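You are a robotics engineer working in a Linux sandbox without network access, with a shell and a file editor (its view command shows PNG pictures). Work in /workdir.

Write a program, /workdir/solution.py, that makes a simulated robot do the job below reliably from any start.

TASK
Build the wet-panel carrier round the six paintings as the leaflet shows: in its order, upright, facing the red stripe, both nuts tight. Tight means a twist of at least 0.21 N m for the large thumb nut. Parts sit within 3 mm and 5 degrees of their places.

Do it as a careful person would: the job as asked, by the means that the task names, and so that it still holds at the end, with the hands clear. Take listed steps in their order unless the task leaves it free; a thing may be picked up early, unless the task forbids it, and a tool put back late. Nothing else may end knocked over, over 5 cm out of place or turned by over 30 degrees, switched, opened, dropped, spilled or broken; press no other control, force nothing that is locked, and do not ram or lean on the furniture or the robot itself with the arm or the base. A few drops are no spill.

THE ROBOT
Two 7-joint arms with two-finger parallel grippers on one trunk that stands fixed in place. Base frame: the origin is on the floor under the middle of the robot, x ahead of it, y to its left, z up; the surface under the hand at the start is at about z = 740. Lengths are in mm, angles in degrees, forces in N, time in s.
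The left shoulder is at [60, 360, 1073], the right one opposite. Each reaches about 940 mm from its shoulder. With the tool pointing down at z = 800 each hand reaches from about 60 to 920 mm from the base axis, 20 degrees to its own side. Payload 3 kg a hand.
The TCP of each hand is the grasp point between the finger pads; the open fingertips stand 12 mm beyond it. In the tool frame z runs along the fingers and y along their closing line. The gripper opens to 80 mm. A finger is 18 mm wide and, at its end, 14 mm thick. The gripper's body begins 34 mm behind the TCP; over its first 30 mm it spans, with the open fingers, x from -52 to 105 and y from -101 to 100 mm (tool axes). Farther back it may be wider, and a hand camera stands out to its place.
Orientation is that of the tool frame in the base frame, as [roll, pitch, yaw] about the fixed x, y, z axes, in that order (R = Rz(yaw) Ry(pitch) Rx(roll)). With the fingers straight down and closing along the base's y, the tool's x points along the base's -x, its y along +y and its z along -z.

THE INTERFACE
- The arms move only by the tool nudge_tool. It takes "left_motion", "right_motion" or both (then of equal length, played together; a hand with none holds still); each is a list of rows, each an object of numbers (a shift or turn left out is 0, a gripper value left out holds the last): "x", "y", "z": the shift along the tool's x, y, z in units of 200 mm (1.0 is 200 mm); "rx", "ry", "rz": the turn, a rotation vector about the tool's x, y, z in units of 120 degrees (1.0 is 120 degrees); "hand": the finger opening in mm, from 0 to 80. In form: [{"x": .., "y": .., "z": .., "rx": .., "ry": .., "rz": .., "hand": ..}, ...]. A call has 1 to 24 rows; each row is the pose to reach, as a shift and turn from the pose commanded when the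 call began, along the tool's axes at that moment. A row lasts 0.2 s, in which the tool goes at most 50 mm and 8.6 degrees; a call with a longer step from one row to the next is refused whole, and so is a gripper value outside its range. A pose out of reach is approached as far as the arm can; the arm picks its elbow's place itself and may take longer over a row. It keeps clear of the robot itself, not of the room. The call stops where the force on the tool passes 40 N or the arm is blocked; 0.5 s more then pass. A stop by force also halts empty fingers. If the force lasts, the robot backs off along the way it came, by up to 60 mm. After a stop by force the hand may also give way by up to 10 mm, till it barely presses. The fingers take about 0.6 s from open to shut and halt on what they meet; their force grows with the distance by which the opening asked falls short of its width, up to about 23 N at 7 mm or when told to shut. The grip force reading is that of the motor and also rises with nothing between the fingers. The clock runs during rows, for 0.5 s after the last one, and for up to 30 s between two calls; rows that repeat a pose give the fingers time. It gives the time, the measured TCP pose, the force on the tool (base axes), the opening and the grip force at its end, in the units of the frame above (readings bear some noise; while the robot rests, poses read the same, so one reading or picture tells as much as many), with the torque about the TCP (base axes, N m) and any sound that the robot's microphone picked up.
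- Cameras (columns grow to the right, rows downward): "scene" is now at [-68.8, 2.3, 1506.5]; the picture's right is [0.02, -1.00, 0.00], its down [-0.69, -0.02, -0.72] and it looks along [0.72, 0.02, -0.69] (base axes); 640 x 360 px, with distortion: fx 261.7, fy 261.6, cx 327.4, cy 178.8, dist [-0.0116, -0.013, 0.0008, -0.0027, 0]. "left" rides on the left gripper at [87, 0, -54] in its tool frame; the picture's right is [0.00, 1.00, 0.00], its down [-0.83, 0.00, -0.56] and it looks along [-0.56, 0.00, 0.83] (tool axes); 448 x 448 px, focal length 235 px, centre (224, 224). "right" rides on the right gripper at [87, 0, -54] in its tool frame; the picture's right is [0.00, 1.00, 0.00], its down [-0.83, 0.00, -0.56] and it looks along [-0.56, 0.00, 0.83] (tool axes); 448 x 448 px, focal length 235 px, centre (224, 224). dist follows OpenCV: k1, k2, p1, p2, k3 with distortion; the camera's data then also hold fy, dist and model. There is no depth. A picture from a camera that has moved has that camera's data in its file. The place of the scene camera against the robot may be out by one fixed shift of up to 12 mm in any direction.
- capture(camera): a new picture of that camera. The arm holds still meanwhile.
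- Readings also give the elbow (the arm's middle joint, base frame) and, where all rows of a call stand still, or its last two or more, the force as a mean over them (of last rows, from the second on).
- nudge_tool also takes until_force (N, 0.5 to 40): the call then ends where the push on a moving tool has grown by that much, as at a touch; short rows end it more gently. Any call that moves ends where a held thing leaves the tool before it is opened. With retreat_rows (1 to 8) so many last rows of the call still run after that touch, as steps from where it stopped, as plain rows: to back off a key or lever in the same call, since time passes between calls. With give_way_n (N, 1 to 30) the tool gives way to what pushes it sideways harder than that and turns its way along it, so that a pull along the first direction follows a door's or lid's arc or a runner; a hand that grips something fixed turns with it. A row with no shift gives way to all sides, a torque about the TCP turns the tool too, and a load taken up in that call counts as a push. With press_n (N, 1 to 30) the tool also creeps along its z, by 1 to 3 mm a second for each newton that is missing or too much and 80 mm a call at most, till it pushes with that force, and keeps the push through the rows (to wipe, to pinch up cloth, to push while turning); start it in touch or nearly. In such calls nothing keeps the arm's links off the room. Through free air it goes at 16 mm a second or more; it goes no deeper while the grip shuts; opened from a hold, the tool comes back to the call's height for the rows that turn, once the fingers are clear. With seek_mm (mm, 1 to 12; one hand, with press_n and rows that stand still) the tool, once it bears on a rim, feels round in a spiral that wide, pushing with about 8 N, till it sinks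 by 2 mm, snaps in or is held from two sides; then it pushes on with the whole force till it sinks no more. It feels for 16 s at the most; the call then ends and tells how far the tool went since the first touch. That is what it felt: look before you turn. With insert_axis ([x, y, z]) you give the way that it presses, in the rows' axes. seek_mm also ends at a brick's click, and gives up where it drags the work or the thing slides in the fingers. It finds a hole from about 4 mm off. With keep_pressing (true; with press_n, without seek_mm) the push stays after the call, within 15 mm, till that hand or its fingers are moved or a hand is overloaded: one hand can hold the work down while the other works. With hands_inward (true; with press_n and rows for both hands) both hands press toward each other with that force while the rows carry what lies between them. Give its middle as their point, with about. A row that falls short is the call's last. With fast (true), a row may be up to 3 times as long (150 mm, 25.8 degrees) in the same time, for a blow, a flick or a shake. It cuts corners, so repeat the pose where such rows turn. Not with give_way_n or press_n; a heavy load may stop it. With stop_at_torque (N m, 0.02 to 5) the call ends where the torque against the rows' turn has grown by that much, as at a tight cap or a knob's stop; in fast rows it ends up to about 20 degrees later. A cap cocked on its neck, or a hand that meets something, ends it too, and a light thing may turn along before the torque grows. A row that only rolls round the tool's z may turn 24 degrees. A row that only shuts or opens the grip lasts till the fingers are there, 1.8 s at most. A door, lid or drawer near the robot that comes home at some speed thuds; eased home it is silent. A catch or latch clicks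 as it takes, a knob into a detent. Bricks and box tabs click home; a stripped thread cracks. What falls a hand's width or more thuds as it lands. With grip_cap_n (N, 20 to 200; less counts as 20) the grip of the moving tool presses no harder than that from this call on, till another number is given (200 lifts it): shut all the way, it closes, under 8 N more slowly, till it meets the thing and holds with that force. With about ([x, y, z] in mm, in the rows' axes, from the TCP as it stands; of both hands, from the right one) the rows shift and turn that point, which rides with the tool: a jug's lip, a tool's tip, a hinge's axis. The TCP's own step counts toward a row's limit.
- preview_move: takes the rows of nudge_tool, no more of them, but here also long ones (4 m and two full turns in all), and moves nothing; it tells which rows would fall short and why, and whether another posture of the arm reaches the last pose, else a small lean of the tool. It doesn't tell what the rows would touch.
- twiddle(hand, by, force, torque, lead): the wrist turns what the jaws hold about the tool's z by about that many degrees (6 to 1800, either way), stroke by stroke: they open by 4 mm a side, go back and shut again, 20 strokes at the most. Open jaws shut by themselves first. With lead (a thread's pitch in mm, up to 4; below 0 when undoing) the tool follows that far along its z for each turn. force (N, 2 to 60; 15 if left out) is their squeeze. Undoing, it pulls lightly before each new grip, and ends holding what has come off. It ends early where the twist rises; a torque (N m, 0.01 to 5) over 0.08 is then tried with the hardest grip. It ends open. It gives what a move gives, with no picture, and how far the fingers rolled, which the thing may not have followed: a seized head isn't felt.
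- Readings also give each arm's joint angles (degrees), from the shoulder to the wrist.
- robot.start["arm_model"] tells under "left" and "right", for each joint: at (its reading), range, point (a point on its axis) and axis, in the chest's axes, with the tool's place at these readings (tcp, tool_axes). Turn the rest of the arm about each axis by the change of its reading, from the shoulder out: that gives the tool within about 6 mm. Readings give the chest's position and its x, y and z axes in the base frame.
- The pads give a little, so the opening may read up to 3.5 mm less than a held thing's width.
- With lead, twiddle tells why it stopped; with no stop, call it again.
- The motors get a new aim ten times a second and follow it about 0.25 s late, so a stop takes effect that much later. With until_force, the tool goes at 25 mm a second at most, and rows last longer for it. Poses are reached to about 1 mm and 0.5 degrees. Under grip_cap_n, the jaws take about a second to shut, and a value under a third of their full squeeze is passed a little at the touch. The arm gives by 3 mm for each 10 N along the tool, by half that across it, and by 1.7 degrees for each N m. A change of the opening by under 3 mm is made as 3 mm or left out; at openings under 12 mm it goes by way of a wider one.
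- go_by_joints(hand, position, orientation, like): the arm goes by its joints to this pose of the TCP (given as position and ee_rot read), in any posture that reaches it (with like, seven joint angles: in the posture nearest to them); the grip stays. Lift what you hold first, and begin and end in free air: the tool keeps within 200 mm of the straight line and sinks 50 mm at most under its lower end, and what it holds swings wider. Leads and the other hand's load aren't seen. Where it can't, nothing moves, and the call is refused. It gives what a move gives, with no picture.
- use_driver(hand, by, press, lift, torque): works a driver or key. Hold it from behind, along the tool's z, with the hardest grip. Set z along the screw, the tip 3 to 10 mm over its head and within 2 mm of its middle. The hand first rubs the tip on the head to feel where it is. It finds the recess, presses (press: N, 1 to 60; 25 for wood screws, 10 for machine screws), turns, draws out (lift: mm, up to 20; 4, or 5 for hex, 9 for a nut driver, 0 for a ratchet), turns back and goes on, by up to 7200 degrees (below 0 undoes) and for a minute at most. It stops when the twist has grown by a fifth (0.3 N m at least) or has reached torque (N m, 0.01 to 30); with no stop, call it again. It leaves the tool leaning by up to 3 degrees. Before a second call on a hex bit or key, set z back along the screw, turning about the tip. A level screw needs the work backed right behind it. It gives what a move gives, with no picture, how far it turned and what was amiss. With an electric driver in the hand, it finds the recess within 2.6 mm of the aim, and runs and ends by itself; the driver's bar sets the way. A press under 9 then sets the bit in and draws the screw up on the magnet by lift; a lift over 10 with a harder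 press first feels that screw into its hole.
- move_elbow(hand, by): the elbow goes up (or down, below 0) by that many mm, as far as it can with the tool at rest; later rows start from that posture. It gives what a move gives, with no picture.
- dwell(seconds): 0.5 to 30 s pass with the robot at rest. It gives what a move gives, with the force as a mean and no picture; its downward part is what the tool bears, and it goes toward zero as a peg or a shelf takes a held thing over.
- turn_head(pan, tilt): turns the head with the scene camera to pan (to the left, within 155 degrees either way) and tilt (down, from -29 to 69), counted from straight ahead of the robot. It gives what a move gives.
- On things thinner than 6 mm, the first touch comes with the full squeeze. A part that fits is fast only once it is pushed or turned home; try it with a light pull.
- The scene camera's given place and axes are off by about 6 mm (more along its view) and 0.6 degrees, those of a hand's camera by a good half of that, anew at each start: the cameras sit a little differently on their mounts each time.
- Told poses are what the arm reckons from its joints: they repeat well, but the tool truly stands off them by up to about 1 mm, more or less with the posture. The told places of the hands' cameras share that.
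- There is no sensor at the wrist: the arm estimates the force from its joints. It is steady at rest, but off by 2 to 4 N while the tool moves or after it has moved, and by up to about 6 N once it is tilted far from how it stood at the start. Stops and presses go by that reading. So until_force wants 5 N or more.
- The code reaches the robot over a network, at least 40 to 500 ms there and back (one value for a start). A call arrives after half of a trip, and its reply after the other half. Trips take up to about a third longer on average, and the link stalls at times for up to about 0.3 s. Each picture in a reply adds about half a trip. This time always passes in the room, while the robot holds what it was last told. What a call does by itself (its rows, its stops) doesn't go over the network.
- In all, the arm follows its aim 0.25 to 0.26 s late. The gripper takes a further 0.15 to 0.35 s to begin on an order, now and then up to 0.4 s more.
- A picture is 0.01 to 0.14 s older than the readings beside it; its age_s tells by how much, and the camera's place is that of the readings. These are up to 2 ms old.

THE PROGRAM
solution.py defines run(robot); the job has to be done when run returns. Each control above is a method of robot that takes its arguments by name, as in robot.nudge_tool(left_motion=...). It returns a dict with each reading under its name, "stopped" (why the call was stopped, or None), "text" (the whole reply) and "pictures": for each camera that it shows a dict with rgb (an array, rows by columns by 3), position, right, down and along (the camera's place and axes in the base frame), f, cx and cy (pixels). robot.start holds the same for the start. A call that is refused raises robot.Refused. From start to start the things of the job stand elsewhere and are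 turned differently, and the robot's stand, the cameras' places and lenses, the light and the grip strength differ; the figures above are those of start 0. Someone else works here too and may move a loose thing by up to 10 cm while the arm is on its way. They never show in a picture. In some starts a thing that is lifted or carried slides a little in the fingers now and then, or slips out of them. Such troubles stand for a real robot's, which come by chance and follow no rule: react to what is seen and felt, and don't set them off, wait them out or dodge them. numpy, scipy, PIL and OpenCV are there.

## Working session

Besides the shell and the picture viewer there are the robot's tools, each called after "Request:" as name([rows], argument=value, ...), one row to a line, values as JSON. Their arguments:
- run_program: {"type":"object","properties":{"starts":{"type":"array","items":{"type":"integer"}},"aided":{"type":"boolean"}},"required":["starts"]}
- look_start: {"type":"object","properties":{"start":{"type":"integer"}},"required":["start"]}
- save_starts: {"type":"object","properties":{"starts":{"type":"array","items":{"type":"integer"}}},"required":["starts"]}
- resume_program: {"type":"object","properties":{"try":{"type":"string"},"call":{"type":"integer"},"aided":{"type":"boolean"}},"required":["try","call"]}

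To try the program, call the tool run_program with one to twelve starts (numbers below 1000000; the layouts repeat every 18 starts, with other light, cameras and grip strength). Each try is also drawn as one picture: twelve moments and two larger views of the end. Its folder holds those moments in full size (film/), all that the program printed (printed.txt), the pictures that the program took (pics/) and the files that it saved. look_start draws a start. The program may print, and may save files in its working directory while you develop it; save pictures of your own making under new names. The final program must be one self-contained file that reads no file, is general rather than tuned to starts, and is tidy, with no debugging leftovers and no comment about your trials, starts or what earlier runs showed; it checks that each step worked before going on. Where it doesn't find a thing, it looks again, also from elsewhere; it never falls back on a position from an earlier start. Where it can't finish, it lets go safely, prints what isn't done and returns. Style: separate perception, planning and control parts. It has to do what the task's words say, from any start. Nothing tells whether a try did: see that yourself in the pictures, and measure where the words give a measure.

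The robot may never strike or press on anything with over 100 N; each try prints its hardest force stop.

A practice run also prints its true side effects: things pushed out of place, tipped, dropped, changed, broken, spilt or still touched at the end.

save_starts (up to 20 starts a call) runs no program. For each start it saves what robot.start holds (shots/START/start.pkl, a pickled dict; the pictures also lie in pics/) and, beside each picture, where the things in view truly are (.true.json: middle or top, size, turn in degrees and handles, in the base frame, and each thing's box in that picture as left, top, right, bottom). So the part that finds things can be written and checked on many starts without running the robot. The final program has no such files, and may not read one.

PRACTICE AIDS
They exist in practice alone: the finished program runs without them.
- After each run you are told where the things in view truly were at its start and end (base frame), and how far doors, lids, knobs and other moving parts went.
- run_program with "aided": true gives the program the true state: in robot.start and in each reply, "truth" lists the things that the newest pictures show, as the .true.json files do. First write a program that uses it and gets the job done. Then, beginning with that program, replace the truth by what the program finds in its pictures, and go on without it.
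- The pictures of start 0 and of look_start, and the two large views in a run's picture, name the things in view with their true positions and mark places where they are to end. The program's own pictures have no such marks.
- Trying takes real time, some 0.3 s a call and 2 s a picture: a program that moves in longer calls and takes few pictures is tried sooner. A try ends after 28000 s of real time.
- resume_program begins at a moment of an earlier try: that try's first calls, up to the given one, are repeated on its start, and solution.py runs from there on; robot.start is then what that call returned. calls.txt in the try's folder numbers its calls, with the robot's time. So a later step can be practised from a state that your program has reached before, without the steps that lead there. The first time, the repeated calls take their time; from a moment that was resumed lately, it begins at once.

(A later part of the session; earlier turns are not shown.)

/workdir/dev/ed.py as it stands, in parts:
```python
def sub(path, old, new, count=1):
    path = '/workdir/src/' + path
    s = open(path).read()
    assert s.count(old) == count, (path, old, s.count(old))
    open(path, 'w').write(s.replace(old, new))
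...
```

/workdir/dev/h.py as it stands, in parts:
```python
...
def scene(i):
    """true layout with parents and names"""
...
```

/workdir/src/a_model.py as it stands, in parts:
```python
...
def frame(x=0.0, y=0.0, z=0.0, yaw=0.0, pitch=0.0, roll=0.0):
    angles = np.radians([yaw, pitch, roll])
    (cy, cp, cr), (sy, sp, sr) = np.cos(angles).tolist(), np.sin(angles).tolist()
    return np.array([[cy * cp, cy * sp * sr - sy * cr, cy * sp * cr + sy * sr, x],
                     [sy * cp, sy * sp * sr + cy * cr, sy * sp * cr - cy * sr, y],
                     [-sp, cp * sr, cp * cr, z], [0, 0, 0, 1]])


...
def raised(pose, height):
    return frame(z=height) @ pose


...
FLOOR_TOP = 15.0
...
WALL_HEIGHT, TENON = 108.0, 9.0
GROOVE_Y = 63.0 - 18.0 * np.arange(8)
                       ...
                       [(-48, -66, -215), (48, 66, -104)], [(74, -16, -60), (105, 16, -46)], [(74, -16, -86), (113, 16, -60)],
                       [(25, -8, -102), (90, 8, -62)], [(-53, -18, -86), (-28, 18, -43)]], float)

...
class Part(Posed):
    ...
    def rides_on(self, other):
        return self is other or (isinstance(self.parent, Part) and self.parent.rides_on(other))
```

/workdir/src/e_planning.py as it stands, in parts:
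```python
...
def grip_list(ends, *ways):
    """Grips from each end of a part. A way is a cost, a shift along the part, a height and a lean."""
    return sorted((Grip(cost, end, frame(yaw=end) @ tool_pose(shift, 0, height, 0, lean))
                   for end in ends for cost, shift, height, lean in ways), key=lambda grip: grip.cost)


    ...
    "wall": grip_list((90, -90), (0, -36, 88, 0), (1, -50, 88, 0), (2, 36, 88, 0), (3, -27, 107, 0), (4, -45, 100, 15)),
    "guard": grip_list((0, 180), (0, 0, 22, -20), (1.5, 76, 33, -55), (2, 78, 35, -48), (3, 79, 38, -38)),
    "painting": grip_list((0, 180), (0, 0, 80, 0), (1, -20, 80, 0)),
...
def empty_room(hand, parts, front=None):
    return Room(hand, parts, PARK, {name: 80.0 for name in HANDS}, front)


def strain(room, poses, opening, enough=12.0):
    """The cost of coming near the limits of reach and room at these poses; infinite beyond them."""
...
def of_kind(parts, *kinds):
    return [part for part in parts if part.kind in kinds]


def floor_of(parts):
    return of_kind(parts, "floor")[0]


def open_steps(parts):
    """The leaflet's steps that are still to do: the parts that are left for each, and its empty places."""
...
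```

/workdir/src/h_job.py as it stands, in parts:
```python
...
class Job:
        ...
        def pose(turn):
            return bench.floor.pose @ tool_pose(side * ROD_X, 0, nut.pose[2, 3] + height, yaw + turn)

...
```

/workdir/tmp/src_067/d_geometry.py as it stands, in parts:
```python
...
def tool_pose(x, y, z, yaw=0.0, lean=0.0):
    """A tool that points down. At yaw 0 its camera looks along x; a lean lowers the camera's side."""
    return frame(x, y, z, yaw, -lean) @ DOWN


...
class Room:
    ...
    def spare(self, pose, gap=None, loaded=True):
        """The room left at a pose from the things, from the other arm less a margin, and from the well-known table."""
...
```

```bash
cd /workdir; cat src/f_control.py src/g_bench.py; sed -n 292,368p src/e_planning.py
```

```text
# =====================================================================================
# Control
# =====================================================================================

class Trouble(Exception):
    """A step didn't go as planned."""


class Missing(Trouble):
    """A thing isn't where it was last seen."""


class Arms:
    """Moves the two hands and keeps their latest readings."""

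    ROWS = 22

    def __init__(self, robot):
        self.robot = robot
        chest = np.eye(4)
        chest[:3, :3], chest[:3, 3] = np.transpose(robot.start["chest axes"]), robot.start["chest position"]
        self.linkages = {hand: Linkage(robot.start["arm_model"][hand], chest) for hand in HANDS}
        self.aims = {}
        self._read(robot.start)
        self.cameras = {hand: Camera(hand, told_mount(self.tools[hand], robot.start["pictures"][hand])) for hand in HANDS}

    def _read(self, reply):
        self.reply, self.stopped = reply, bool(reply.get("stopped"))
        self.tools = {hand: frame(*reply[hand + "_position"], *reply[hand + "_ee_rot"][::-1]) for hand in HANDS}
        self.gaps = {hand: reply[hand + "_finger_gap"] for hand in HANDS}
        self.angles = {hand: np.array(reply[hand + "_joint angles"], float) for hand in HANDS}
        for hand, tool in self.tools.items():
            miss = to_twist(inverse(self.aims.get(hand, tool)) @ tool)
            if hand not in self.aims or np.linalg.norm(miss[:3]) > 3 or np.linalg.norm(miss[3:]) > 1:
                self.aims[hand] = tool

    def _nudge(self, hand, poses, gap=None, **options):
        rows = []
        for pose in poses:
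            values = to_twist(inverse(self.aims[hand]) @ pose) / [200, 200, 200, 120, 120, 120]
            rows.append(dict(zip(("x", "y", "z", "rx", "ry", "rz"), map(float, values))))
            if gap is not None:
                rows[-1]["hand"] = float(gap)
        reply = self.robot.nudge_tool(**{hand + "_motion": rows}, **options)
        start, self.aims[hand] = self.aims[hand], poses[-1]
        self._read(reply)
        if self.stopped or "press_n" in options:
            self.aims[hand] = self.tools[hand]
        if self.stopped and "until_force" in options:
            line = poses[-1][:3, 3] - start[:3, 3]
            share = (self.tools[hand][:3, 3] - start[:3, 3]) @ line / max(line @ line, 1e-6)
            self.aims[hand] = blend(hand, start, poses[-1], np.clip(share, 0, 1))

    def follow(self, hand, poses, step=45.0, turn=7.5, gap=None, **options):
        """Takes the tool through the poses. False if a stop ended the move."""
        rows = way(hand, [self.aims[hand]] + list(poses), step, turn)
        while rows:
            batch, rows = rows[:self.ROWS], rows[self.ROWS:]
            self._nudge(hand, batch, gap, **options)
            if self.stopped:
                return False
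            if rows and self.aims[hand] is not batch[-1]:
                if np.linalg.norm(to_twist(inverse(self.aims[hand]) @ batch[-1]) * [1, 1, 1, 3, 3, 3]) > 20:
                    raise Trouble(f"the {hand} hand fell short")
                rows[:1] = way(hand, [self.aims[hand], rows[0]], step, turn)
        return True

    def move(self, hand, *poses, **options):
        """A move through free air, which has to arrive."""
        if not self.follow(hand, poses, **options):
            raise Trouble(f"the {hand} hand was stopped on its way")
        if np.linalg.norm(self.tools[hand][:3, 3] - poses[-1][:3, 3]) > 6:
            raise Trouble(f"the {hand} hand fell short")

    def swing(self, hand, pose, posture):
        """A move by the joints. False if the robot refuses it."""
        angles = Rotation.from_matrix(pose[:3, :3]).as_euler("xyz", degrees=True)
        try:
            reply = self.robot.go_by_joints(hand=hand, position=pose[:3, 3].tolist(), orientation=angles.tolist(),
                                            like=posture.tolist())
        except self.robot.Refused:
            return False
        self.aims[hand] = pose
        self._read(reply)
        if self.stopped:
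            raise Trouble(f"the {hand} hand was stopped on its way")
        return True

    def travel(self, room, goal, gap=None):
        """Takes a hand to a pose anywhere in its reach."""
        hand = room.hand
        if room.spare(goal, gap) < 0:
            raise Trouble(f"there is no room for the {hand} hand")
        if np.abs(to_twist(inverse(self.aims[hand]) @ goal) / [8, 8, 8, 1, 1, 1]).max() < 12:
            if room.clear(way(hand, [self.aims[hand], goal], 15.0, 10.0), min(room.spare(goal) - 2, 15)):
                return self.move(hand, goal, gap=gap)
        for first, last, posture in room.routes(self.aims[hand], goal, self.linkages[hand], self.angles[hand]):
            if np.abs(first - self.aims[hand]).max() > 2:
                self.move(hand, first)
            if posture is None:
                self.move(hand, last)
            if posture is None or self.swing(hand, last, posture):
                return self.move(hand, goal, gap=gap)
        raise Trouble(f"the {hand} hand has no clear way")

    def feel(self, hand, pose, force=6.0, step=4.0):
        """Moves gently toward a pose. True if the tool met something first."""
        return not self.follow(hand, [pose], step=step, turn=2.0, until_force=force)

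    def settle(self, hand, pose, point=(0, 0, 0), tolerance=0.25, tries=8):
        """Brings a point of the tool over its goal. The joints land in small steps, so the aim is varied till one fits."""
        aim = pose
        for attempt in range(tries):
            self.move(hand, raised(aim, 1.2 * (attempt % 2)), step=15.0, turn=3.0)
            miss = (apply(self.tools[hand], point) - apply(pose, point)) * [1, 1, 0]
            if np.linalg.norm(miss) < tolerance:
                break
            aim = frame(*(-0.6 * miss)) @ aim
        self.aims[hand] = self.tools[hand]

    def press_down(self, hand, depth, force=8.0, step=1.5):
        """Lowers the tool by a depth, and follows where a chamfer leads it aside. Returns the depth left to go."""
        bottom = self.tools[hand][2, 3] - depth
        for _ in range(5):
            before = self.tools[hand][2, 3]
            if not self.feel(hand, raised(self.aims[hand], bottom - self.aims[hand][2, 3]), force, step):
                break
            if before - self.tools[hand][2, 3] < 0.7:
                break
            aside = (self.tools[hand][:3, 3] - self.aims[hand][:3, 3]) * [1, 1, 0]
            self.follow(hand, [frame(*aside) @ self.aims[hand]])
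        return self.tools[hand][2, 3] - bottom

    def seek(self, hand):
        """Feels round for a hole while pressing lightly."""
        self._nudge(hand, [self.aims[hand]] * 3, press_n=6.0, seek_mm=4.0)

    def twiddle(self, hand, angle):
        """Screws what lies between the fingers down by an angle. True if the twist rose first."""
        self._read(self.robot.twiddle(hand=hand, by=angle, force=10.0, lead=1.0))
        self.aims[hand] = self.tools[hand]
        return self.stopped

    def grip(self, hand, gap):
        self._nudge(hand, [self.aims[hand]], gap)

    def rest(self, seconds=0.5):
        self._read(self.robot.dwell(seconds=seconds))

    def picture(self, name):
        self.rest()
        picture = self.robot.capture(camera=name)["pictures"][name]
        return View(self.cameras[name], picture, self.tools, self.gaps)


# =====================================================================================
# Perception: keeping track while the hands work
# =====================================================================================

# A way in which a held part may have slid: how far down, how far round that to search, and how much better it has to
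# fit to be believed. A panel is seen edge-on, so that its slides are easily mistaken.
Slide = namedtuple("Slide", "sunk spans doubt", defaults=(0, (0,) * 6, 0.0))
STILL, SHIFTED, TURNING = Slide(), Slide(0, (12, 0, 0, 0, 0, 0), 0.03), (9, 0, 9, 0, 12, 0)
SLIDES = {None: [STILL, *(Slide(sunk, doubt=0.04) for sunk in range(3, 22, 3)), Slide(0, TURNING, 0.12), Slide(10, TURNING, 0.12)],
          "guard": [STILL, Slide(0, TURNING, 0.35)],
          "painting": [STILL, *(Slide(sunk, doubt=0.15) for sunk in range(4, 29, 3)), Slide(0, TURNING, 0.25), Slide(12, TURNING, 0.25)]}
SLIDES["bar"] = SLIDES[None] + [SHIFTED]
SLIDES["handle"] = SLIDES["bar"] + [Slide(0, (2, 0, 0, 20, 0, 0), 0.08)]


class Bench:
    """What is known of the things on the table, and the looks that keep it true."""

    # Poses of the left hand to look over the table from: x, y, z, yaw and lean. The right hand's mirror them.
    TOURS = (((470, 480, 1080, 0, -15), (700, 540, 1080, -60, -15), (720, 270, 1080, -80, -15),
              (470, 140, 1080, -20, -15), (640, 140, 1080, 70, -15), (600, 230, 1110, -15, 15)),
             ((560, 600, 1060, -45, -10), (760, 420, 1060, -130, -15), (560, 300, 1060, 0, -25),
              (660, 150, 1060, -40, -12), (480, 200, 1060, -75, -15), (620, 330, 1060, 90, -15)))
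    TILES = list(itertools.product((500, 820), range(-560, 561, 280)))
    # How far the six values of a pose may be off: for a part in its holder, in the fingers, and on the floor.
    PLAY = {"wall": (0.3, 0.5, 0, 0, 0, 0.3), "guard": (3, 0.4, 0, 1.5, 0, 0.4), "painting": (3, 0.4, 0, 1.5, 0, 0.4)}
    HELD = {"wall": (2, 0.4, 2, 0.7, 2, 0.6), "guard": (0.15, 0.3, 0.2, 0.5, 0.2, 0.5), "painting": (1.2, 0.2, 1, 0.5, 0.8, 0.5),
            "bar": (1, 0.3, 1, 0.5, 1, 0.3), "handle": (1, 0.3, 1, 0.5, 1, 0.3), "nut": (0.6, 0.2, 0.35, 0.1, 0.7, 0)}
    SEATED = {"wall": (0.4, 0.3, 0.1, 0.1, 0.3, 0.1), "bar": (0.7, 0.7, 0.1, 0, 0, 0.4), "handle": (0.7, 0.7, 0.1, 0, 0, 0.4)}

    def __init__(self, arms):
        self.arms, self.parts, self.area, self.front = arms, [], None, None
        self.doubted, self.lost, self.unchecked = set(), {}, set()

    @property
    def floor(self):
        return floor_of(self.parts)

    def room(self, hand, *without):
        return Room(hand, [part for part in self.parts if part not in without], self.arms.tools, self.arms.gaps, self.front)

    def park(self, hand):
        if np.abs(self.arms.tools[hand] - PARK[hand]).max() > 3:
            self.arms.travel(self.room(hand), PARK[hand])

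    def tour(self, poses):
        views = []
        for hand in HANDS:
            self.park(other(hand))
            for x, y, z, yaw, lean in poses:
                self.arms.travel(self.room(hand), tool_pose(x, y * SIDE[hand], z, yaw * SIDE[hand], lean), 80)
                views.append(self.arms.picture(hand))
        return views

    def survey(self):
        """Looks over the whole table, and once more from elsewhere if something isn't found."""
        views = []
        for poses in self.TOURS:
            views += self.tour(poses)
            if self.parts:
                missing = [part.name for part in self.catch_up(views)]
            else:
                parts, missing = first_scene(views)
                if not missing:
                    self.parts, (self.area, self.front) = parts, table_area(views, parts)
            note("survey", missing, self)  #dbg
            if not missing:
                return
        raise Missing("can't make out the " + ", ".join(missing))

    def catch_up(self, views):
        """Fits the known things anew, and looks for those that have gone or fallen. Returns the ones not found."""
        self.unchecked.update(of_kind(self.lost, *SMALL))
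        strays = [part for part in self.parts
                  if (part in self.lost if part.parent else part.kind in SLABS or tilt_of(part.pose) > ASKEW)]
        gone = follow_up(views, [part for part in self.parts if part not in strays])
        for part in strays + of_kind(gone, *SMALL):
            last = self.lost.get(part, part.world())
            spots = [last[:2, 3]] + sorted(map(np.array, self.TILES), key=lambda tile: np.linalg.norm(tile - last[:2, 3]))
            found = find_fallen(views, self.parts, part, last, spots, 230)
            note("fallen", part, found, views, self)  #dbg
            gone = [thing for thing in gone if thing is not part] + [part] * (not found)
        self.lost = {part: pose for part, pose in self.lost.items() if part in gone}
        return gone

    def inspect(self, part):
        """Looks closely, and from several sides, at a part that has fallen and at the things round it."""
        self.unchecked.discard(part)
        target, views = middle_of(part), []
        hand = min(HANDS, key=lambda hand: np.linalg.norm(target - shoulder(hand)))
        self.park(other(hand))
        for heading in np.multiply((-90, 0, 90, 180), -SIDE[hand]):
            for pose in itertools.islice(viewpoints(self.room(hand), target, heading), 1):
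                self.arms.travel(self.room(hand), pose, 80)
                views.append(self.arms.picture(hand))
        for base in bases_of(self.parts):
            if base is not part and np.linalg.norm(middle_of(base) - target) < 230:
                refind(views, self.parts, base)
        found = len(views) > 1 and find_fallen(views, self.parts, part, part.pose, [target[:2]], 140)
        note("fallen", part, found, views, self)  #dbg
        if not found:
            raise Missing(f"the {part.name} isn't where it was")

    def sight(self, hand, part, shift=6.0, turn=3.0):
        """Fits a part from just above it. Trouble if it isn't where it was; less will do once a survey has borne it out."""
        views, base = [self.arms.picture(hand)], part.base
        before = base.pose, part.pose
        if part.kind in LONG:
            search_along(views, self.parts, part)
        else:
            search(views, self.parts, base, sliding(base, shift, turn), (1, 1, 1, 1, 1, 0.6))
        freedoms = {base: sliding(base)}
        if part is not base:
            search(views, self.parts, part, np.multiply(self.PLAY[part.kind], (2, 0, 0, 2.7, 0, 0)), (0.7, 1, 1, 0.4, 1, 1))
            freedoms[part] = self.PLAY[part.kind]
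        refine(views, self.parts, freedoms)
        note("sight", part, before, views, self)  #dbg
        if support(views, self.parts, part)[0] < (0.35 if part in self.doubted else 0.53 if part is base else 0.6):
            base.pose, part.pose = before
            self.doubted.add(part)
            self.lost[part] = part.world()
            raise Missing(f"the {part.name} isn't where it was")
        self.doubted.discard(part)
        return views

    def check_along(self, hand, part):
        """Trouble if a long part between the fingers has been moved along its length, which they can't feel."""
        pose = part.pose
        search_along([self.arms.picture(hand)], self.parts, part)
        shift, part.pose = np.linalg.norm((part.pose - pose)[:2, 3]), pose
        note("along", part, shift)  #dbg
        if shift > 7:
            raise Trouble(f"the {part.name} has been moved")

    def check_loose(self, views):
        """Trouble if a small part that the views should show well has gone."""
        for part in loose(self.parts):
            pose = part.pose
            if support(views, self.parts, part)[1] > 10:
                search(views, self.parts, part, sliding(part, 5, 2), (1, 1, 1, 1, 1, 1))
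                share, part.pose = support(views, self.parts, part)[0], pose
                note("loose", part, share)  #dbg
                if share < 0.2:
                    raise Missing(f"the {part.name} has been moved")

    def fit_held(self, hand, part, gripped, slides=None):
        """Fits a part in the fingers, where it was gripped or has slid to since. Returns the views."""
        views, answers = [self.arms.picture(hand)], []
        down, usual = -self.arms.tools[hand][2, :3], support(views, self.parts, part)[1]
        for sunk, spans, doubt in slides or SLIDES.get(part.kind, SLIDES[None]):
            part.pose = frame(*sunk * down) @ gripped
            for _ in range(2 * any(spans)):
                search(views, self.parts, part, spans, (1.5 if spans[2] else 0.4, 1, 1.5, 1, 0.8, 1))
            start = part.pose
            refine(views, self.parts, {part: self.HELD[part.kind]}, tolerances=(2.5, 1.5, 1.0))
            share, amount = support(views, self.parts, part)
            answers.append((share * amount / max(amount, 0.8 * usual, 1) - doubt, start, part.pose))
        share, part.pose, _ = max(answers, key=lambda answer: answer[0])
        note("held", part, gripped, answers, self)  #dbg
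        if share < 0.2:
            raise Trouble(f"the {part.name} doesn't show in the fingers")
        return views

    def fit_over(self, views, part, base):
        """Fits a held part together with the thing that it is to go on, so that the camera's errors cancel."""
        freedoms = {part: self.HELD[part.kind], base: sliding(base, 1.5, 0.7), views[0]: VIEW_SLACK}
        freedoms.update({thing: self.SEATED[thing.kind] for thing in of_kind(self.parts, *self.SEATED) if thing.parent is base})
        before = part.pose, base.pose  #dbg
        refine(views, self.parts, freedoms, tolerances=(2.5, 1.5, 1.0, 0.7))
        note("over", part, base, before, views, self)  #dbg

    def fit_touch(self, hand, part, drop):
        """Takes in that a held part hangs lower than it seemed. A picture's error lies mostly along its line of sight."""
        sight = part.pose[:3, 3] - CAMERA_MOUNT[:3, 3]
        part.pose = frame(*sight * drop / -(self.arms.tools[hand][2, :3] @ sight)) @ part.pose

    def check_floor(self, views, shift=5.0, turn=2.0):
        """Finds the floor in a hand's views. Trouble if it isn't near where it was."""
        floor, pose = self.floor, self.floor.pose
        search(views, self.parts, floor, sliding(floor, shift, turn), (0.8, 0.8, 1, 1, 1, 0.4))
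        refine(views, self.parts, {floor: sliding(floor, 2, 1)})
        share = support(views, self.parts, *moving_parts(self.parts, [floor]))[0]
        note("floor", floor, pose, share)  #dbg
        if share < 0.35:
            floor.pose = pose
            raise Missing("the floor isn't where it was")

    def seat_miss(self, hand, part, seat):
        """How far above its seat a part stands that has been let go, in mm at its higher end; infinite if not there."""
        views = [self.arms.picture(hand)]
        self.check_floor(views, 2.5, 1.0)
        answers = []
        for height in (0, 10, 30):
            part.pose = raised(seat, height)
            if height:
                search(views, self.parts, part, (1.2, 0, 10, 0, 4, 0), (0.6, 1, 1, 1, 1, 1))
            refine(views, self.parts, {part: (0.5, 0.4, 1.5, 0.3, 0.8, 0.3 * (part.kind != "nut"))}, tolerances=(1.5, 1.0))
            answers.append((support(views, self.parts, part)[0] - 0.1 * (height > 0), part.pose))
        share, pose = max(answers, key=lambda answer: answer[0])
        note("seat", part, seat, answers)  #dbg
        part.pose = seat
        ends = apply(pose, box_corners(np.array(part.shape.bounds) * [1, 1, 0]))
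        return ends[:, 2].max() - seat[2, 3] if share > 0.3 else np.inf

    def fit_nut(self, hand, nut):
        """Finds the floor again, which turning drags a little, and how high a nut stands on its rod."""
        views = [self.arms.picture(hand)]
        self.check_floor(views)
        search(views, self.parts, nut, (0, 0, 4, 0, 0, 0), (1, 1, 0.4, 1, 1, 1))
        refine(views, self.parts, {nut: (0, 0, 2, 0, 0, 0), self.floor: sliding(self.floor, 1, 0.5)})
        note("nutfit", nut, views, self)  #dbg

    def mouth(self, seat):
        """A panel's pose with its lower edge in the mouths of its grooves, as the two walls really stand."""
        walls = [wall for wall in of_kind(self.parts, "wall") if wall.parent is self.floor]
        ends = [apply(wall.pose, (8 - GROOVE_DEPTH, seat[1, 3] * np.sign(wall.pose[0, 0]), WALL_HEIGHT)) for wall in walls]
        line = (ends[1] - ends[0]) * np.sign((ends[1] - ends[0])[0] * seat[0, 0])
        return self.floor.pose @ frame(*np.mean(ends, 0), np.degrees(np.arctan2(line[1], line[0])))
    there = list(built)
    for left, places in open_steps(built):
        if part in left:
            return next(choice.cost for choice in pairing(there, left, places) if choice.part is part)
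        for thing, seats in zip(left, places):
            there[there.index(thing)] = Part(thing.kind, seats[0], floor_of(built))


def free_spot(now, built, index, area, keep_out):
    """A pose on the table to which a small part can be put now, and from where it can be taken later."""
    part, twin = now[index], built[index]
    others = Solids.of_parts([thing for thing in now if thing is not part])
    grid = itertools.product(np.arange(area[0][0], area[1][0], 14), np.arange(area[0][1], area[1][1], 25))
    spots = [frame(x, y, TABLE, yaw) for x, y in grid for yaw in ([0] if part.kind == "nut" else (90, 60, 120, 0))]
    best, tried = (np.inf, None), []
    for spot in sorted(spots, key=lambda spot: np.linalg.norm(spot[:3, 3] - part.pose[:3, 3])):
        solids = Solids([(spot, part.shape.hull)])
        gap = min(solids.gap_to(keep_out), solids.gap_to(others)) if lies_in(area, part, spot) else 0
        if gap < 16:
            continue
        twin.pose = spot
        cost = later_cost(built, twin) + max(30 - gap, 0) / 10
        if cost < best[0]:
            cost += choose(now, part, [spot, spot @ frame(yaw=180)]).cost - first_cost(now, part)
        best = min(best, (cost, spot), key=lambda answer: answer[0])
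        tried.append(cost)
        if best[0] < 1.2 + len(tried) / 25:
            break
    twin.pose = part.pose
    return best[1]


def first_cost(parts, part):
    """The cost of taking a part from where it is."""
    return choose(parts, part, [part.world()]).cost


def clearing(parts, area, goals, sweep):
    """What it costs to build with the floor and the racks at their goals, and the small parts to put aside first."""
    now, swept = copy.deepcopy(parts), Solids(sweep)
    in_way = [part for part in loose(now) if Solids.of_parts([part]).gap_to(swept) < 10]
    for absent in (in_way, loose(now)):
        built = copy.deepcopy(now)
        for part, goal in goals:
            built[parts.index(part)].pose = goal
        cost, boxes = rehearse([twin for part, twin in zip(now, built) if part not in absent])
        if cost < np.inf:
            break
    else:
        return np.inf, []
    hands, chores = Solids(boxes), []
    keep_out = Solids(sweep + boxes + footprints(built, floor_of(built), [floor_of(built).pose]))
    for _ in range(6):
        costs = {index: later_cost(built, built[index]) for index, part in enumerate(now) if part in loose(now)}
        troubled = [index for index in costs if costs[index] > 6 or now[index] in in_way
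                    or Solids.of_parts([now[index]]).gap_to(hands) < 2]
        if not troubled:
            return cost + sum(costs.values()) + 3 * len(chores), chores
        movable = (index for index in troubled if first_cost(now, now[index]) < np.inf)
        index, spot = next(((index, spot) for index in movable for spot in [free_spot(now, built, index, area, keep_out)]
                            if spot is not None), (None, None))
        if spot is None:
            break
        now[index].pose = built[index].pose = spot
        in_way = [part for part in in_way if part is not now[index]]
        chores.append(Chore(parts[index], spot))
    return np.inf, []


def feasible(parts):
    """Whether all the open steps can be done with things as they stand."""
    built = copy.deepcopy(parts)
    return rehearse(built)[0] < np.inf and all(later_cost(built, part) < np.inf for part in loose(built))


def preparation(parts, area):
    """The chores that bring everything within reach: small parts aside, the floor to its site, the racks nearer.
```

```bash
cd /workdir/dev; cat t115.py; cat t136.py; cat ../tmp/t115_old.txt | head -40; nproc
```

```text
from h import *
import time
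for i in map(int,sys.argv[1:]):
    sc=scene(i); area=pickle.load(open(f'../tmp/area{i}.pkl','rb')); t=time.time(); DEBUG.clear()
    ch=preparation(sc,area); fl=floor_of(sc); t1=time.time()-t; msg=[]
    for c in ch: c.part.pose=c.goal
    while True:
        left,places=next(open_steps(sc),([],[]))
        if not left: break
        c=next_choice(sc,left,places)
        if c.hand is None: msg.append('FAIL '+c.part.name); break
        if c.part.kind=='nut':
            T=c.seat@c.grip.pose; msg.append('%s c%.1f g%d a%d'%(c.hand[0],c.cost,c.grip.cost,abs(wrap(yaw_of(T)-(0 if T[0,3]<0 else 180)))))
        c.part.parent,c.part.pose=fl,c.seat
    print(i,'t%.0f'%t1,''.join(c.part.name[0] for c in ch),np.round([*fl.pose[:2,3],yaw_of(fl.pose)]).astype(int),msg,flush=True)
from h import *
import time
S0=pickle.load(open('/workdir/shots/3/start.pkl','rb')); chest=np.eye(4); chest[:3,:3],chest[:3,3]=np.transpose(S0['chest axes']),S0['chest position']
LK={h:Linkage(S0['arm_model'][h],chest) for h in HANDS}
FRONT=[499,400,449,350,449,450,400,449,448,399,498,400,448,351,350,350,299,400]
def built(i,upto):
    sc=scene(i); area=pickle.load(open(f'../tmp/area{i}.pkl','rb')); f=f'../tmp/prep{i}.pkl'
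    if not os.path.exists(f): pickle.dump([(sc.index(c.part),c.goal) for c in preparation(sc,area)],open(f,'wb'))
    for k,g in pickle.load(open(f,'rb')): sc[k].pose=g
    fl=floor_of(sc)
    while True:
        left,places=next(open_steps(sc))
        if left[0].kind==upto: return sc,area,left[0]
        left[0].parent,left[0].pose=fl,places[0][0]
def settle(p):
    ax=np.eye(3)[2]
    t=tilt_of(p.pose)
    if t<30 or t>150: return on_table(p,levelled(p,ax))
    if p.kind=='nut':
        h=np.degrees(np.arctan2(p.pose[1,2],p.pose[0,2])); return on_table(p,frame(*middle_of(p),h,90)@frame(z=-7))
    return p.pose
if __name__=='__main__':
  for i in map(int,sys.argv[1:]):
    rng=np.random.default_rng(i)
    for kind,att in (('nut',frame(roll=180)),('handle',frame(roll=100))):
        sc,area,p=built(i,kind); home=p.pose
        for n in range(2):
            others=Solids.of_parts([q for q in sc if q is not p])
            while True:
                p.pose=on_table(p,frame(*(home[:2,3]+rng.normal(0,50,2)),0,yaw_of(home)+rng.normal(0,25)+180*rng.integers(2))@att)
                if Solids.of_parts([p]).gap_to(others)>3 and lies_in(area,p,p.pose): break
            out=[]; m0=middle_of(p)
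            for step in range(6):
                if not astray(sc,p): out.append('ok %.1f'%step_cost(sc,p)); break
                t0=time.time(); plan=Rescue(sc,p,area,FRONT[i],LK).plan(); dt=time.time()-t0
                if plan is None: out.append('NONE %.0fs'%dt); break
                lean=lambda T:np.degrees(np.arcsin(-T[2,0]))
                out.append('%s %.0f>%.0f t%.0f d%.0f %.0fs'%(plan.hand[0],lean(p.pose@plan.grip),lean(plan.spot@plan.grip),tilt_of(plan.spot),np.linalg.norm((plan.spot-p.pose)[:2,3]),dt))
                p.pose=plan.spot; p.pose=settle(p)
            print(i,kind,np.round(m0[:2]),out,flush=True)
0 t16 bfr [666  61 152] ['r c0.3 g0 a135', 'l c0.4 g0 a180']
1 t106 n [658  95  97] ['r c1.7 g0 a135', 'l c2.4 g2 a135']
2 t9 bf [ 663   73 -100] ['r c0.3 g0 a135', 'l c0.4 g0 a150']
3 t8 h [631  11   9] ['r c0.3 g0 a165', 'r c0.3 g0 a135']
4 t47 bnf [ 641  146 -142] ['l c0.3 g0 a135', 'r c4.5 g4 a180']
5 t3 fr [ 689   58 -177] ['l c0.7 g0 a165', 'l c2.6 g2 a165']
6 t6 fr [642   4  -8] ['r c0.3 g0 a180', 'r c0.4 g0 a135']
7 t22 hbfr [ 657   29 -173] ['r c0.3 g0 a135', 'l c0.4 g0 a150']
8 t8 bfr [ 678   53 -175] ['l c0.3 g0 a150', 'r c0.3 g0 a165']
9 t22  [662  31 -91] ['r c0.3 g0 a135', 'r c0.4 g0 a135']
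2
```

```bash
cd /workdir/dev; cat h.py | head -40; cat > t140.py <<'E'
from h import *
import h
sc=scene(0); fl=floor_of(sc)
for _ in range(2):
    left,places=next(open_steps(sc)); left[0].parent,left[0].pose=fl,places[0][0]
g=of_kind(sc,'guard')[0]
G=strain.__globals__
base=G['PALM_BOXES'][:6]
for name,extra in (('none',[]),('full',[[(-53,-18,-86),(-28,18,-43)]]),('60',[[(-53,-18,-60),(-28,18,-43)]]),('58',[[(-53,-18,-58),(-28,18,-43)]]),('52_56',[[(-52,-18,-56),(-28,18,-44)]])):
  G['PALM_BOXES']=np.array(list(base)+extra,float)
  room=empty_room('left',[p for p in sc if p is not g and p.rides_on(fl)])
  for lean in (-20,-17,-15,-12,-10):
    out=[]
    for y in GROOVE_Y[[0]]:
      for h_ in (22,24):
        top=fl.pose@frame(0,y,FLOOR_TOP+WALL_HEIGHT)@tool_pose(0,0,h_,0,lean)
        out.append(next((d for d in range(108,30,-1) if room.spare(raised(top,-d),12)>2.5),None))
    print(name,lean,out)
E
python t140.py
```

```text
"""offline helpers"""
import pickle, glob, os, sys
import numpy as np
_src = ''.join(open(f).read() for f in sorted(glob.glob('/workdir/src/[a-z]_*.py')))
def note(*a): pass
exec(compile(_src, 'all', 'exec'), globals())
from PIL import Image, ImageDraw
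np.set_printoptions(precision=2, suppress=True, linewidth=200)

def tool_from(rd, h):
    T = frame(*rd[h + '_position'], *rd[h + '_ee_rot'][::-1]); return T

def load_shots(run, cams=None):
    cams = cams or {n: Camera(n) for n in ('left', 'right', 'scene')}
    S = pickle.load(open(f'{run}/shots.pkl', 'rb')); V = []
    for tag, cam, rep in S:
        rd = rep.get('readings')
        tools = {h: tool_from(rd, h) if rd else frame(0, 0, 3000) for h in HANDS}
        gaps = {h: rd[h + '_finger_gap'] if rd else 80 for h in HANDS}
        v = View(cams[cam], rep['pictures'][cam], tools, gaps); v.tag = tag; v.truth = rep.get('truth'); V.append(v)
    return V, cams

def scene_from_truth(T):
    kinds = {'carrier floor': 'floor', 'grooved end wall': 'wall', 'plywood guard': 'guard', 'landscape painting': 'painting', 'clamping bar': 'bar', 'carrying handle': 'handle', 'large thumb nut': 'nut'}
    out = []; seen = set()
    for t in T:
        key = (t['name'], tuple(t['centre']))
        if t['name'] not in kinds or key in seen: continue
        seen.add(key); k = kinds[t['name']]
        z = t['foot_top_z'][0] + (TENON if k == 'wall' else 0)
        p = Part(k, frame(t['centre'][0], t['centre'][1], z, t['yaw'])); out.append(p)
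        if k == 'wall': out.append(Part('stand', frame(t['centre'][0], t['centre'][1], TABLE, t['yaw'])))
        if k == 'guard': out.append(Part('rack', p.pose @ frame(0, -SLOT_Y[0], -SLOT_FLOOR)))
    return out

def overlay(view, scene, parts=None, scale=2, crop=None, found=True):
    im = np.clip(view.rgb, 0, 255).astype(np.uint8).copy()
    edge = cv2.Canny((view.free * 255).astype(np.uint8), 50, 100) > 0
    im[edge] = (255, 0, 255)
    im = cv2.resize(im, None, fx=scale, fy=scale, interpolation=cv2.INTER_CUBIC)
none -20 [93, 95]
none -17 [88, 90]
none -15 [85, 87]
none -12 [81, 83]
none -10 [78, 80]
full -20 [50, 52]
full -17 [59, 61]
full -15 [67, 69]
full -12 [81, 83]
full -10 [78, 80]
60 -20 [50, 52]
60 -17 [59, 61]
60 -15 [85, 87]
60 -12 [81, 83]
60 -10 [78, 80]
58 -20 [50, 52]
58 -17 [59, 61]
58 -15 [85, 87]
58 -12 [81, 83]
58 -10 [78, 80]
52_56 -20 [53, 55]
52_56 -17 [88, 90]
52_56 -15 [85, 87]
52_56 -12 [81, 83]
52_56 -10 [78, 80]
```

```bash
cd /workdir/dev; cat > t140.py <<'E'
from h import *
sc=scene(0); fl=floor_of(sc)
for _ in range(2):
    left,places=next(open_steps(sc)); left[0].parent,left[0].pose=fl,places[0][0]
g=of_kind(sc,'guard')[0]
G=strain.__globals__
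base=G['PALM_BOXES'][:6]
for name,extra in (('none',[]),('60',[[(-52,-18,-60),(-28,18,-43)]]),('56',[[(-52,-18,-56),(-28,18,-43)]])):
  G['PALM_BOXES']=np.array(list(base)+extra,float)
  room=empty_room('left',[p for p in sc if p is not g and p.rides_on(fl)])
  for lean in (-20,-18):
    out=[]
    for y in GROOVE_Y[[0]]:
      for sh in (2,0,-2,-4,-6,-8,-10):
        top=fl.pose@frame(0,y,FLOOR_TOP+WALL_HEIGHT)@tool_pose(sh,0,22,0,lean)
        out.append(next((d for d in range(108,30,-1) if room.spare(raised(top,-d),12)>2.5),None))
    print(name,lean,out)
E
python t140.py
```

```text
none -20 [94, 93, 92, 92, 91, 90, 89]
none -18 [91, 90, 89, 89, 88, 87, 87]
60 -20 [48, 53, 59, 92, 91, 90, 89]
60 -18 [53, 59, 89, 89, 88, 87, 87]
56 -20 [48, 53, 92, 92, 91, 90, 89]
56 -18 [53, 90, 89, 89, 88, 87, 87]
```

```bash
cd /workdir/dev; python - <<'E'
from ed import *
sub('a_model.py','[(-53, -18, -86), (-28, 18, -43)]]','[(-52, -18, -60), (-28, 18, -43)]]')
sub('e_planning.py','grip_list((0, 180), (0, 0, 22, -20),','grip_list((0, 180), (0, -7, 22, -20),')
E
find ../tmp -name 'prep*.pkl' -delete
(python t115.py 0 2 4 6 8 10 12 14 16 > ../tmp/t115_a.txt 2>&1 &) ; python t115.py 1 3 5 7 9 11 13 15 17 > ../tmp/t115_b.txt 2>&1; sleep 5; cat ../tmp/t115_a.txt ../tmp/t115_b.txt | sort -n; cat ../tmp/t115_old.txt
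```

```text
0 t28 bfr [666  61 152] ['r c0.3 g0 a135', 'l c0.4 g0 a180']
1 t180 n [658  95  97] ['r c1.7 g0 a135', 'l c2.4 g2 a135']
2 t19 bf [ 663   73 -100] ['r c0.3 g0 a135', 'l c1.2 g0 a150']
3 t14 hf [651  11   9] ['r c0.3 g0 a180', 'l c0.4 g0 a150']
4 t83 bnf [ 641  146 -142] ['l c0.3 g0 a135', 'r c4.8 g4 a74']
5 t10 nfr [ 689   58 -177] ['l c0.3 g0 a135', 'l c0.7 g0 a165']
6 t13 fr [642   4  -8] ['r c0.3 g0 a180', 'r c0.4 g0 a135']
7 t27 hbfr [ 657   29 -173] ['r c0.3 g0 a135', 'l c0.4 g0 a150']
8 t12 bhfr [ 698   53 -163] ['r c0.3 g0 a150', 'l c0.5 g0 a180']
9 t26  [662  31 -91] ['r c0.3 g0 a135', 'r c0.4 g0 a135']
11 t14 bf [ 609  150 -117] ['l c0.3 g0 a180', 'r c0.3 g0 a150']
13 t6 h [695  55 101] ['l c0.3 g0 a135', 'l c0.3 g0 a165']
15 t7 f [619 162  37] ['r c0.3 g0 a180', 'l c0.3 g0 a135']
17 t5 f [ 691   55 -143] ['l c0.3 g0 a180', 'r c0.3 g0 a135']
0 t16 bfr [666  61 152] ['r c0.3 g0 a135', 'l c0.4 g0 a180']
1 t106 n [658  95  97] ['r c1.7 g0 a135', 'l c2.4 g2 a135']
2 t9 bf [ 663   73 -100] ['r c0.3 g0 a135', 'l c0.4 g0 a150']
3 t8 h [631  11   9] ['r c0.3 g0 a165', 'r c0.3 g0 a135']
4 t47 bnf [ 641  146 -142] ['l c0.3 g0 a135', 'r c4.5 g4 a180']
5 t3 fr [ 689   58 -177] ['l c0.7 g0 a165', 'l c2.6 g2 a165']
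6 t6 fr [642   4  -8] ['r c0.3 g0 a180', 'r c0.4 g0 a135']
7 t22 hbfr [ 657   29 -173] ['r c0.3 g0 a135', 'l c0.4 g0 a150']
8 t8 bfr [ 678   53 -175] ['l c0.3 g0 a150', 'r c0.3 g0 a165']
9 t22  [662  31 -91] ['r c0.3 g0 a135', 'r c0.4 g0 a135']
10 t112 bf [ 642  144 -123] ['l c0.3 g0 a165', 'l c2.3 g2 a135']
11 t16 bf [ 609  150 -117] ['l c0.3 g0 a180', 'r c0.3 g0 a150']
12 t80 bnfr [642  88 175] ['l c0.3 g0 a180', 'r c0.4 g0 a150']
13 t8 h [695  55 101] ['l c0.3 g0 a135', 'l c0.3 g0 a165']
14 t8 f [655  73  17] ['r c0.3 g0 a180', 'l c0.4 g0 a135']
15 t10 f [619 162  37] ['r c0.3 g0 a180', 'l c0.3 g0 a135']
16 t40  [634  46  61] ['r c0.3 g0 a180', 'l c0.4 g0 a135']
17 t8 f [ 691   55 -143] ['l c0.3 g0 a180', 'r c0.3 g0 a135']
```

```bash
cd /workdir/dev; (python t136.py 0 2 3 5 6 7 8 > ../tmp/t136_a.txt 2>&1 &); sleep 400; cat ../tmp/t115_a.txt | tail -4; cat ../tmp/t136_a.txt
```

```text
10 t162 bf [ 642  144 -123] ['l c0.3 g0 a165', 'l c2.3 g2 a135']
12 t65 bnfr [642  88 175] ['l c0.3 g0 a180', 'r c0.4 g0 a150']
14 t7 f [655  73  17] ['r c0.3 g0 a180', 'l c0.4 g0 a135']
16 t31  [634  46  61] ['r c0.3 g0 a180', 'l c0.4 g0 a135']
0 nut [ 590. -203.] ['l 30>-50 t100 d21 10s', 'r 30>-50 t10 d36 4s', 'ok 0.3']
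0 nut [ 557. -178.] ['l 30>-50 t100 d48 10s', 'r 30>-50 t10 d36 4s', 'ok 0.3']
0 handle [574. 261.] ['r 30>-58 t12 d691 3s', 'ok 0.3']
0 handle [592. 428.] ['l -0>-0 t100 d96 3s', 'l 30>-58 t12 d21 1s', 'ok 0.3']
2 nut [523. -16.] ['l -50>30 t100 d113 8s', 'r -50>30 t10 d2 3s', 'ok 0.3']
2 nut [498.  -6.] ['r 30>-50 t100 d123 7s', 'r -50>30 t10 d1 3s', 'ok 0.3']
2 handle [535. 530.] ['l -0>-0 t100 d78 3s', 'l 30>-58 t12 d7 2s', 'ok 0.3']
2 handle [521. 552.] ['l -0>-0 t100 d49 3s', 'l -50>30 t20 d49 1s', 'ok 0.3']
3 nut [ 485. -154.] ['r 30>-50 t100 d26 9s', 'r -50>30 t10 d1 21s', 'ok 0.3']
3 nut [ 496. -186.] ['l 30>-50 t100 d33 5s', 'r 30>-50 t10 d3 13s', 'ok 0.3']
3 handle [430. 258.] ['l 30>-58 t12 d45 1s', 'ok 0.2']
3 handle [449. 244.] ['l -50>30 t20 d82 1s', 'ok 0.2']
5 nut [509. 117.] ['l -50>30 t100 d126 9s', 'l 30>-50 t10 d6 19s', 'ok 0.3']
5 nut [606. 188.] ['l 30>-50 t100 d56 6s', 'l 30>-50 t10 d4 7s', 'ok 0.3']
5 handle [556. 303.] ['r 30>-58 t12 d76 1s', 'ok 0.3']
5 handle [587. 258.] ['l 30>-58 t12 d91 1s', 'ok 0.3']
6 nut [ 520. -375.] ['r 30>-50 t100 d7 4s', 'r 30>-50 t10 d5 8s', 'ok 0.3']
6 nut [ 651. -335.] ['r 30>-50 t100 d33 6s', 'r 30>-50 t10 d41 1s', 'ok 0.4']
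6 handle [493. 290.] ['l 30>-58 t12 d18 1s', 'ok 0.3']
6 handle [556. 238.] ['r 30>-58 t12 d82 1s', 'ok 0.3']
7 nut [ 577. -131.] ['l 30>-50 t100 d58 5s', 'r -50>30 t10 d3 3s', 'ok 0.3']
7 nut [ 554. -196.] ['r 30>-50 t100 d11 2s', 'l 30>-50 t10 d7 2s', 'ok 0.3']
7 handle [533. 187.] ['l 30>-58 t12 d41 1s', 'ok 0.3']
7 handle [521. 218.] ['l 30>-58 t12 d27 1s', 'ok 0.3']
8 nut [514. 122.] ['l 30>-50 t100 d49 3s', 'l -50>30 t10 d1 12s', 'ok 0.3']
8 nut [482.  -8.] ['r -50>30 t100 d124 7s', 'r -50>30 t10 d2 16s', 'ok 0.3']
8 handle [565. 487.] ['l 30>-58 t12 d53 2s', 'ok 0.3']
8 handle [572. 560.] ['l -50>30 t20 d43 1s', 'ok 0.3']
```

```bash
cd /workdir/dev; cat cont.py; echo ------; cat y.py; echo ------; cat mk.sh; echo ------; cat k1.py; echo -----; cat e61.py; echo -----; ls e6*.py e7*.py 2>/dev/null; ls ../runs/064_start196/*.pkl | head -40; cat n.sh
```

```text
# continue the job from a dumped state: STATE is set by the file that follows
def resumed(robot, path, area=None):
    job = Job(robot); job.bench.parts = load(job.arms, path); job.prepared = True
    import os
    f = os.path.dirname(path) + '/area.pkl'
    job.bench.area = pickle.load(open(f, 'rb')) if os.path.exists(f) else np.array(area, float)
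    f = os.path.dirname(path) + '/front.pkl'
    job.bench.front = pickle.load(open(f, 'rb')) if os.path.exists(f) else job.bench.area[0][0] - 17
    for rack in of_kind(job.parts, 'rack'): job.homes[rack] = rack.pose
    return job
def run(robot): run_test(robot)
------
# ---- notes for the whole job
job_run = run
HELDS = []
def true_of(part, tools=None, n=1):
    T = [t for s in SHOTS[-n:] for t in s[2].get('truth') or []]
    if not T: return ''
    W = part.world(tools); lo, hi = part.shape.bounds; c = apply(W, (lo + hi) / 2)
    word = {'nut': 'nut', 'rack': 'slotted', 'stand': 'mortised'}.get(part.kind, part.kind)
    C = [t for t in T if word in t['name']]
    if not C: return 'T none'
    t = min(C, key=lambda t: np.linalg.norm(np.array(t['centre']) - c))
    return 'T d%s yaw %.1f tilt %s' % (np.round(np.array(t['centre']) - c, 1), wrap(t['yaw'] - yaw_of(W), 180), t['tilt'])
def note(tag, *a):
    r = lambda x, n=2: np.round(x, n)
    if tag == 'survey':
        log('N survey', a[0], ' '.join('%s %s' % (d[0], r(max([x[0] for x in d[1]], default=0))) if d[0] not in ('colours', 'details', 'follow', 'site', 'fallen', 'twins') else str([r(x) if not isinstance(x, str) else x for x in d[1:]]) if d[0] in ('details', 'follow') else '' for d in DEBUG)); DEBUG.clear()
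        log('N   ', [(p.name, *r([*p.pose[:2, 3], yaw_of(p.pose)], 0).astype(int).tolist()) for p in a[1].parts if p.parent is None], [to_twist(c.pose) for c in a[1].arms.cameras.values()])
    elif tag == 'sight':
        p, before, V, b = a; log('N sight', p.name, 'base', r(p.base.shift_since(before[0])[[0, 1, 5]], 1), 'own', r(p.shift_since(before[1]), 1) if p is not p.base else '', r(support(V, b.parts, p)), true_of(p))
    elif tag == 'loose':
        if a[1] < .45: log('N loose', a[0].name, r(a[1]))
    elif tag == 'held':
        p, g, ans, b = a; k = int(np.argmax([x[0] for x in ans])); keep = p.pose; p.pose = ans[k][2]
        HELDS.append((len(SHOTS) - 1, p.kind, g, [(q.kind, q.pose, b.parts.index(q.parent) if isinstance(q.parent, Part) else q.parent, q.name) for q in b.parts], {n: c.pose for n, c in b.arms.cameras.items()})); pickle.dump(HELDS, open('helds.pkl', 'wb'))
        log('N held' if k or ans[0][0] < .5 else 'N hold', p.name, 'k', k, r([ans[0][0], ans[k][0]]), r(to_twist(p.pose @ inverse(g))[[0, 2, 4]], 1), true_of(p, b.arms.tools)); p.pose = keep
    elif tag == 'over':
        p, base, before, V, b = a; log('N over', p.name, r(p.shift_since(before[0]), 1), r(support(V, b.parts, p)[0]), 'base', r(base.shift_since(before[1])[[0, 1, 5]], 1), true_of(p, b.arms.tools))
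    elif tag == 'floor':
        f, pose, sh = a; d = f.shift_since(pose)[[0, 1, 5]]
        if sh < .55 or np.abs(d).max() > 1.5: log('N floor', r(d, 1), r(sh), true_of(f))
    elif tag == 'seat':
        log('N seat', a[0].name, [(float(r(s)), r(to_twist(inverse(a[1]) @ P)[[2, 4]], 1).tolist()) for s, P in a[2]])
    elif tag == 'confirm':
        log('N confirm', a[0].name, r(a[1], 1), true_of(a[0]))
    elif tag == 'plan':
        log('N plan', None if a[0] is None else [(c.part.name, r([*(c.goal - c.part.pose)[:2, 3], wrap(yaw_of(c.goal) - yaw_of(c.part.pose))], 0).astype(int).tolist()) for c in a[0]]); DEBUG.clear()
    elif tag == 'choice':
        c, j = a; log('N == choice', c.part.name, c.hand, r(c.cost, 1), c.grip and (c.grip.end, c.grip.cost), 'call', j.arms.robot.n); dump(j.arms, j.parts, 'c%d' % j.arms.robot.n); pickle.dump(j.bench.area, open('area.pkl', 'wb')); pickle.dump(j.bench.front, open('front.pkl', 'wb'))
    elif tag == 'fallen':
        p, found, V, b = a; G = [d[1] for d in DEBUG if d[0] == 'fallen'][-1:] or [[]]; tw = [r(d[1]) for d in DEBUG if d[0] == 'twins'][-1:]; DEBUG[:] = [d for d in DEBUG if d[0] not in ('fallen', 'twins')]
        log('N fallen', p.name, found, 'views', len(V), p.parent and p.parent.kind, r(middle_of(p), 0), 'tilt %.0f' % tilt_of(p.world()), [(round(g.gain), float(r(g.share))) for g in G[0][:2]], tw, true_of(p, n=len(V)))
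    elif tag == 'rescue':
        p, plan, j = a; dump(j.arms, j.parts, 'c%d' % j.arms.robot.n); pickle.dump(j.bench.front, open('front.pkl', 'wb'))
        log('N == rescue', 'call', j.arms.robot.n, type(plan).__name__, plan and (plan.part.name if isinstance(plan, Chore) else (plan.hand, desc(plan.spot)) if isinstance(plan, Carry) else (plan.hand, len(plan.poses), r(apply(plan.poses[-1] @ inverse(plan.poses[0]), middle_of(p)), 0), r(yaw_of(plan.poses[-1] @ inverse(plan.poses[0])), 0))))
    elif tag == 'level':
        log('N level', a[0].name, r(a[1], 1))
    elif tag == 'nutfit':
        n, V, b = a; log('N nutfit', r(n.pose[2, 3], 1), r(support(V, b.parts, n)), true_of(n))
    elif tag == 'stroke':
        log('N stroke', a[0], a[1][2])
    elif tag == 'trouble':
        import traceback; log('N !!!! trouble', a[0], [f.name for f in traceback.extract_tb(a[0].__traceback__)][1:])
    else: log('N', tag, *[x.name if isinstance(x, Part) else r(x, 1) if isinstance(x, (float, np.ndarray)) else x for x in a])
def run(robot):
    try: job_run(Spy(robot))
    finally: save_shots()
------
#!/bin/bash
cd /workdir; cat src/[a-z]_*.py dev/x.py "$@" > solution.py; python -m py_compile solution.py
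------
KINDS = ['guard', 'guard', 'wall']
-----
# practice only: one slab is let fall during the rise, and the job goes on till that slab is seated
class Enough(Exception): pass
_travel, _confirm, PLAN = Arms.travel, Job.confirm, {}
def travel(self, room, goal, gap=None):
    held = [p for p in room.load if p.held]
    if held and 'part' not in PLAN and held[0].kind == PLAN['kind'] and self.aims[room.hand][2, 3] < 900 and goal[2, 3] > 850:
        p, h, rng = held[0], room.hand, PLAN['rng']; PLAN['part'] = p
        slab = p.world(self.tools) @ SLABS[p.kind][0]
        self.move(h, raised(self.aims[h], rng.uniform(130, 170)))
        self.move(h, frame(*slab[:3, 1] * rng.choice([-1, 1]) * rng.uniform(3, 7) * (3 if p.kind == 'wall' else 1)) @ self.aims[h] @ frame(roll=rng.choice([-1, 1]) * PLAN['tilt']))
        self.grip(h, self.gaps[h] + 8); self.grip(h, 0); log('N dropped', p.name)
        raise Trouble('let fall')
    return _travel(self, room, goal, gap)
def confirm(self, hand, part, seat):
    _confirm(self, hand, part, seat)
    if part is PLAN.get('part'): raise Enough
Arms.travel, Job.confirm = travel, confirm
def run(robot):
    rng = np.random.default_rng(int(np.asarray(robot.start["pictures"]["scene"]["rgb"], int).sum()))
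    kind = KINDS[rng.integers(len(KINDS))]
    PLAN.update(rng=rng, kind=kind, tilt=8)
    try: job_run(Spy(robot))
    except Enough: print('seated', PLAN['part'].name)
    finally: save_shots()
-----
e6.py
e60.py
e61.py
e62.py
e63.py
e7.py
e70.py
e71.py
e72.py
../runs/064_start196/area.pkl
../runs/064_start196/c111.pkl
../runs/064_start196/c163.pkl
../runs/064_start196/c212.pkl
../runs/064_start196/c247.pkl
../runs/064_start196/c283.pkl
../runs/064_start196/c319.pkl
../runs/064_start196/c354.pkl
../runs/064_start196/c393.pkl
../runs/064_start196/c431.pkl
../runs/064_start196/c465.pkl
../runs/064_start196/c494.pkl
../runs/064_start196/c519.pkl
../runs/064_start196/c52.pkl
../runs/064_start196/c586.pkl
../runs/064_start196/c704.pkl
../runs/064_start196/c78.pkl
../runs/064_start196/c822.pkl
../runs/064_start196/c937.pkl
../runs/064_start196/front.pkl
../runs/064_start196/helds.pkl
../runs/064_start196/shots.pkl
#!/bin/bash
# notes of run $1 (start $2), optional grep pattern $3
f=$(ls -d /workdir/runs/$(printf %03d $1)_start$2* | tail -1)
grep '^N' $f/log.txt | sed -e 's/^N //' -e 's/  */ /g' -e 's/np.float64//g' -e 's/\[ /[/g' -e 's/ \]/]/g' | grep -E "${3:-.}"
```

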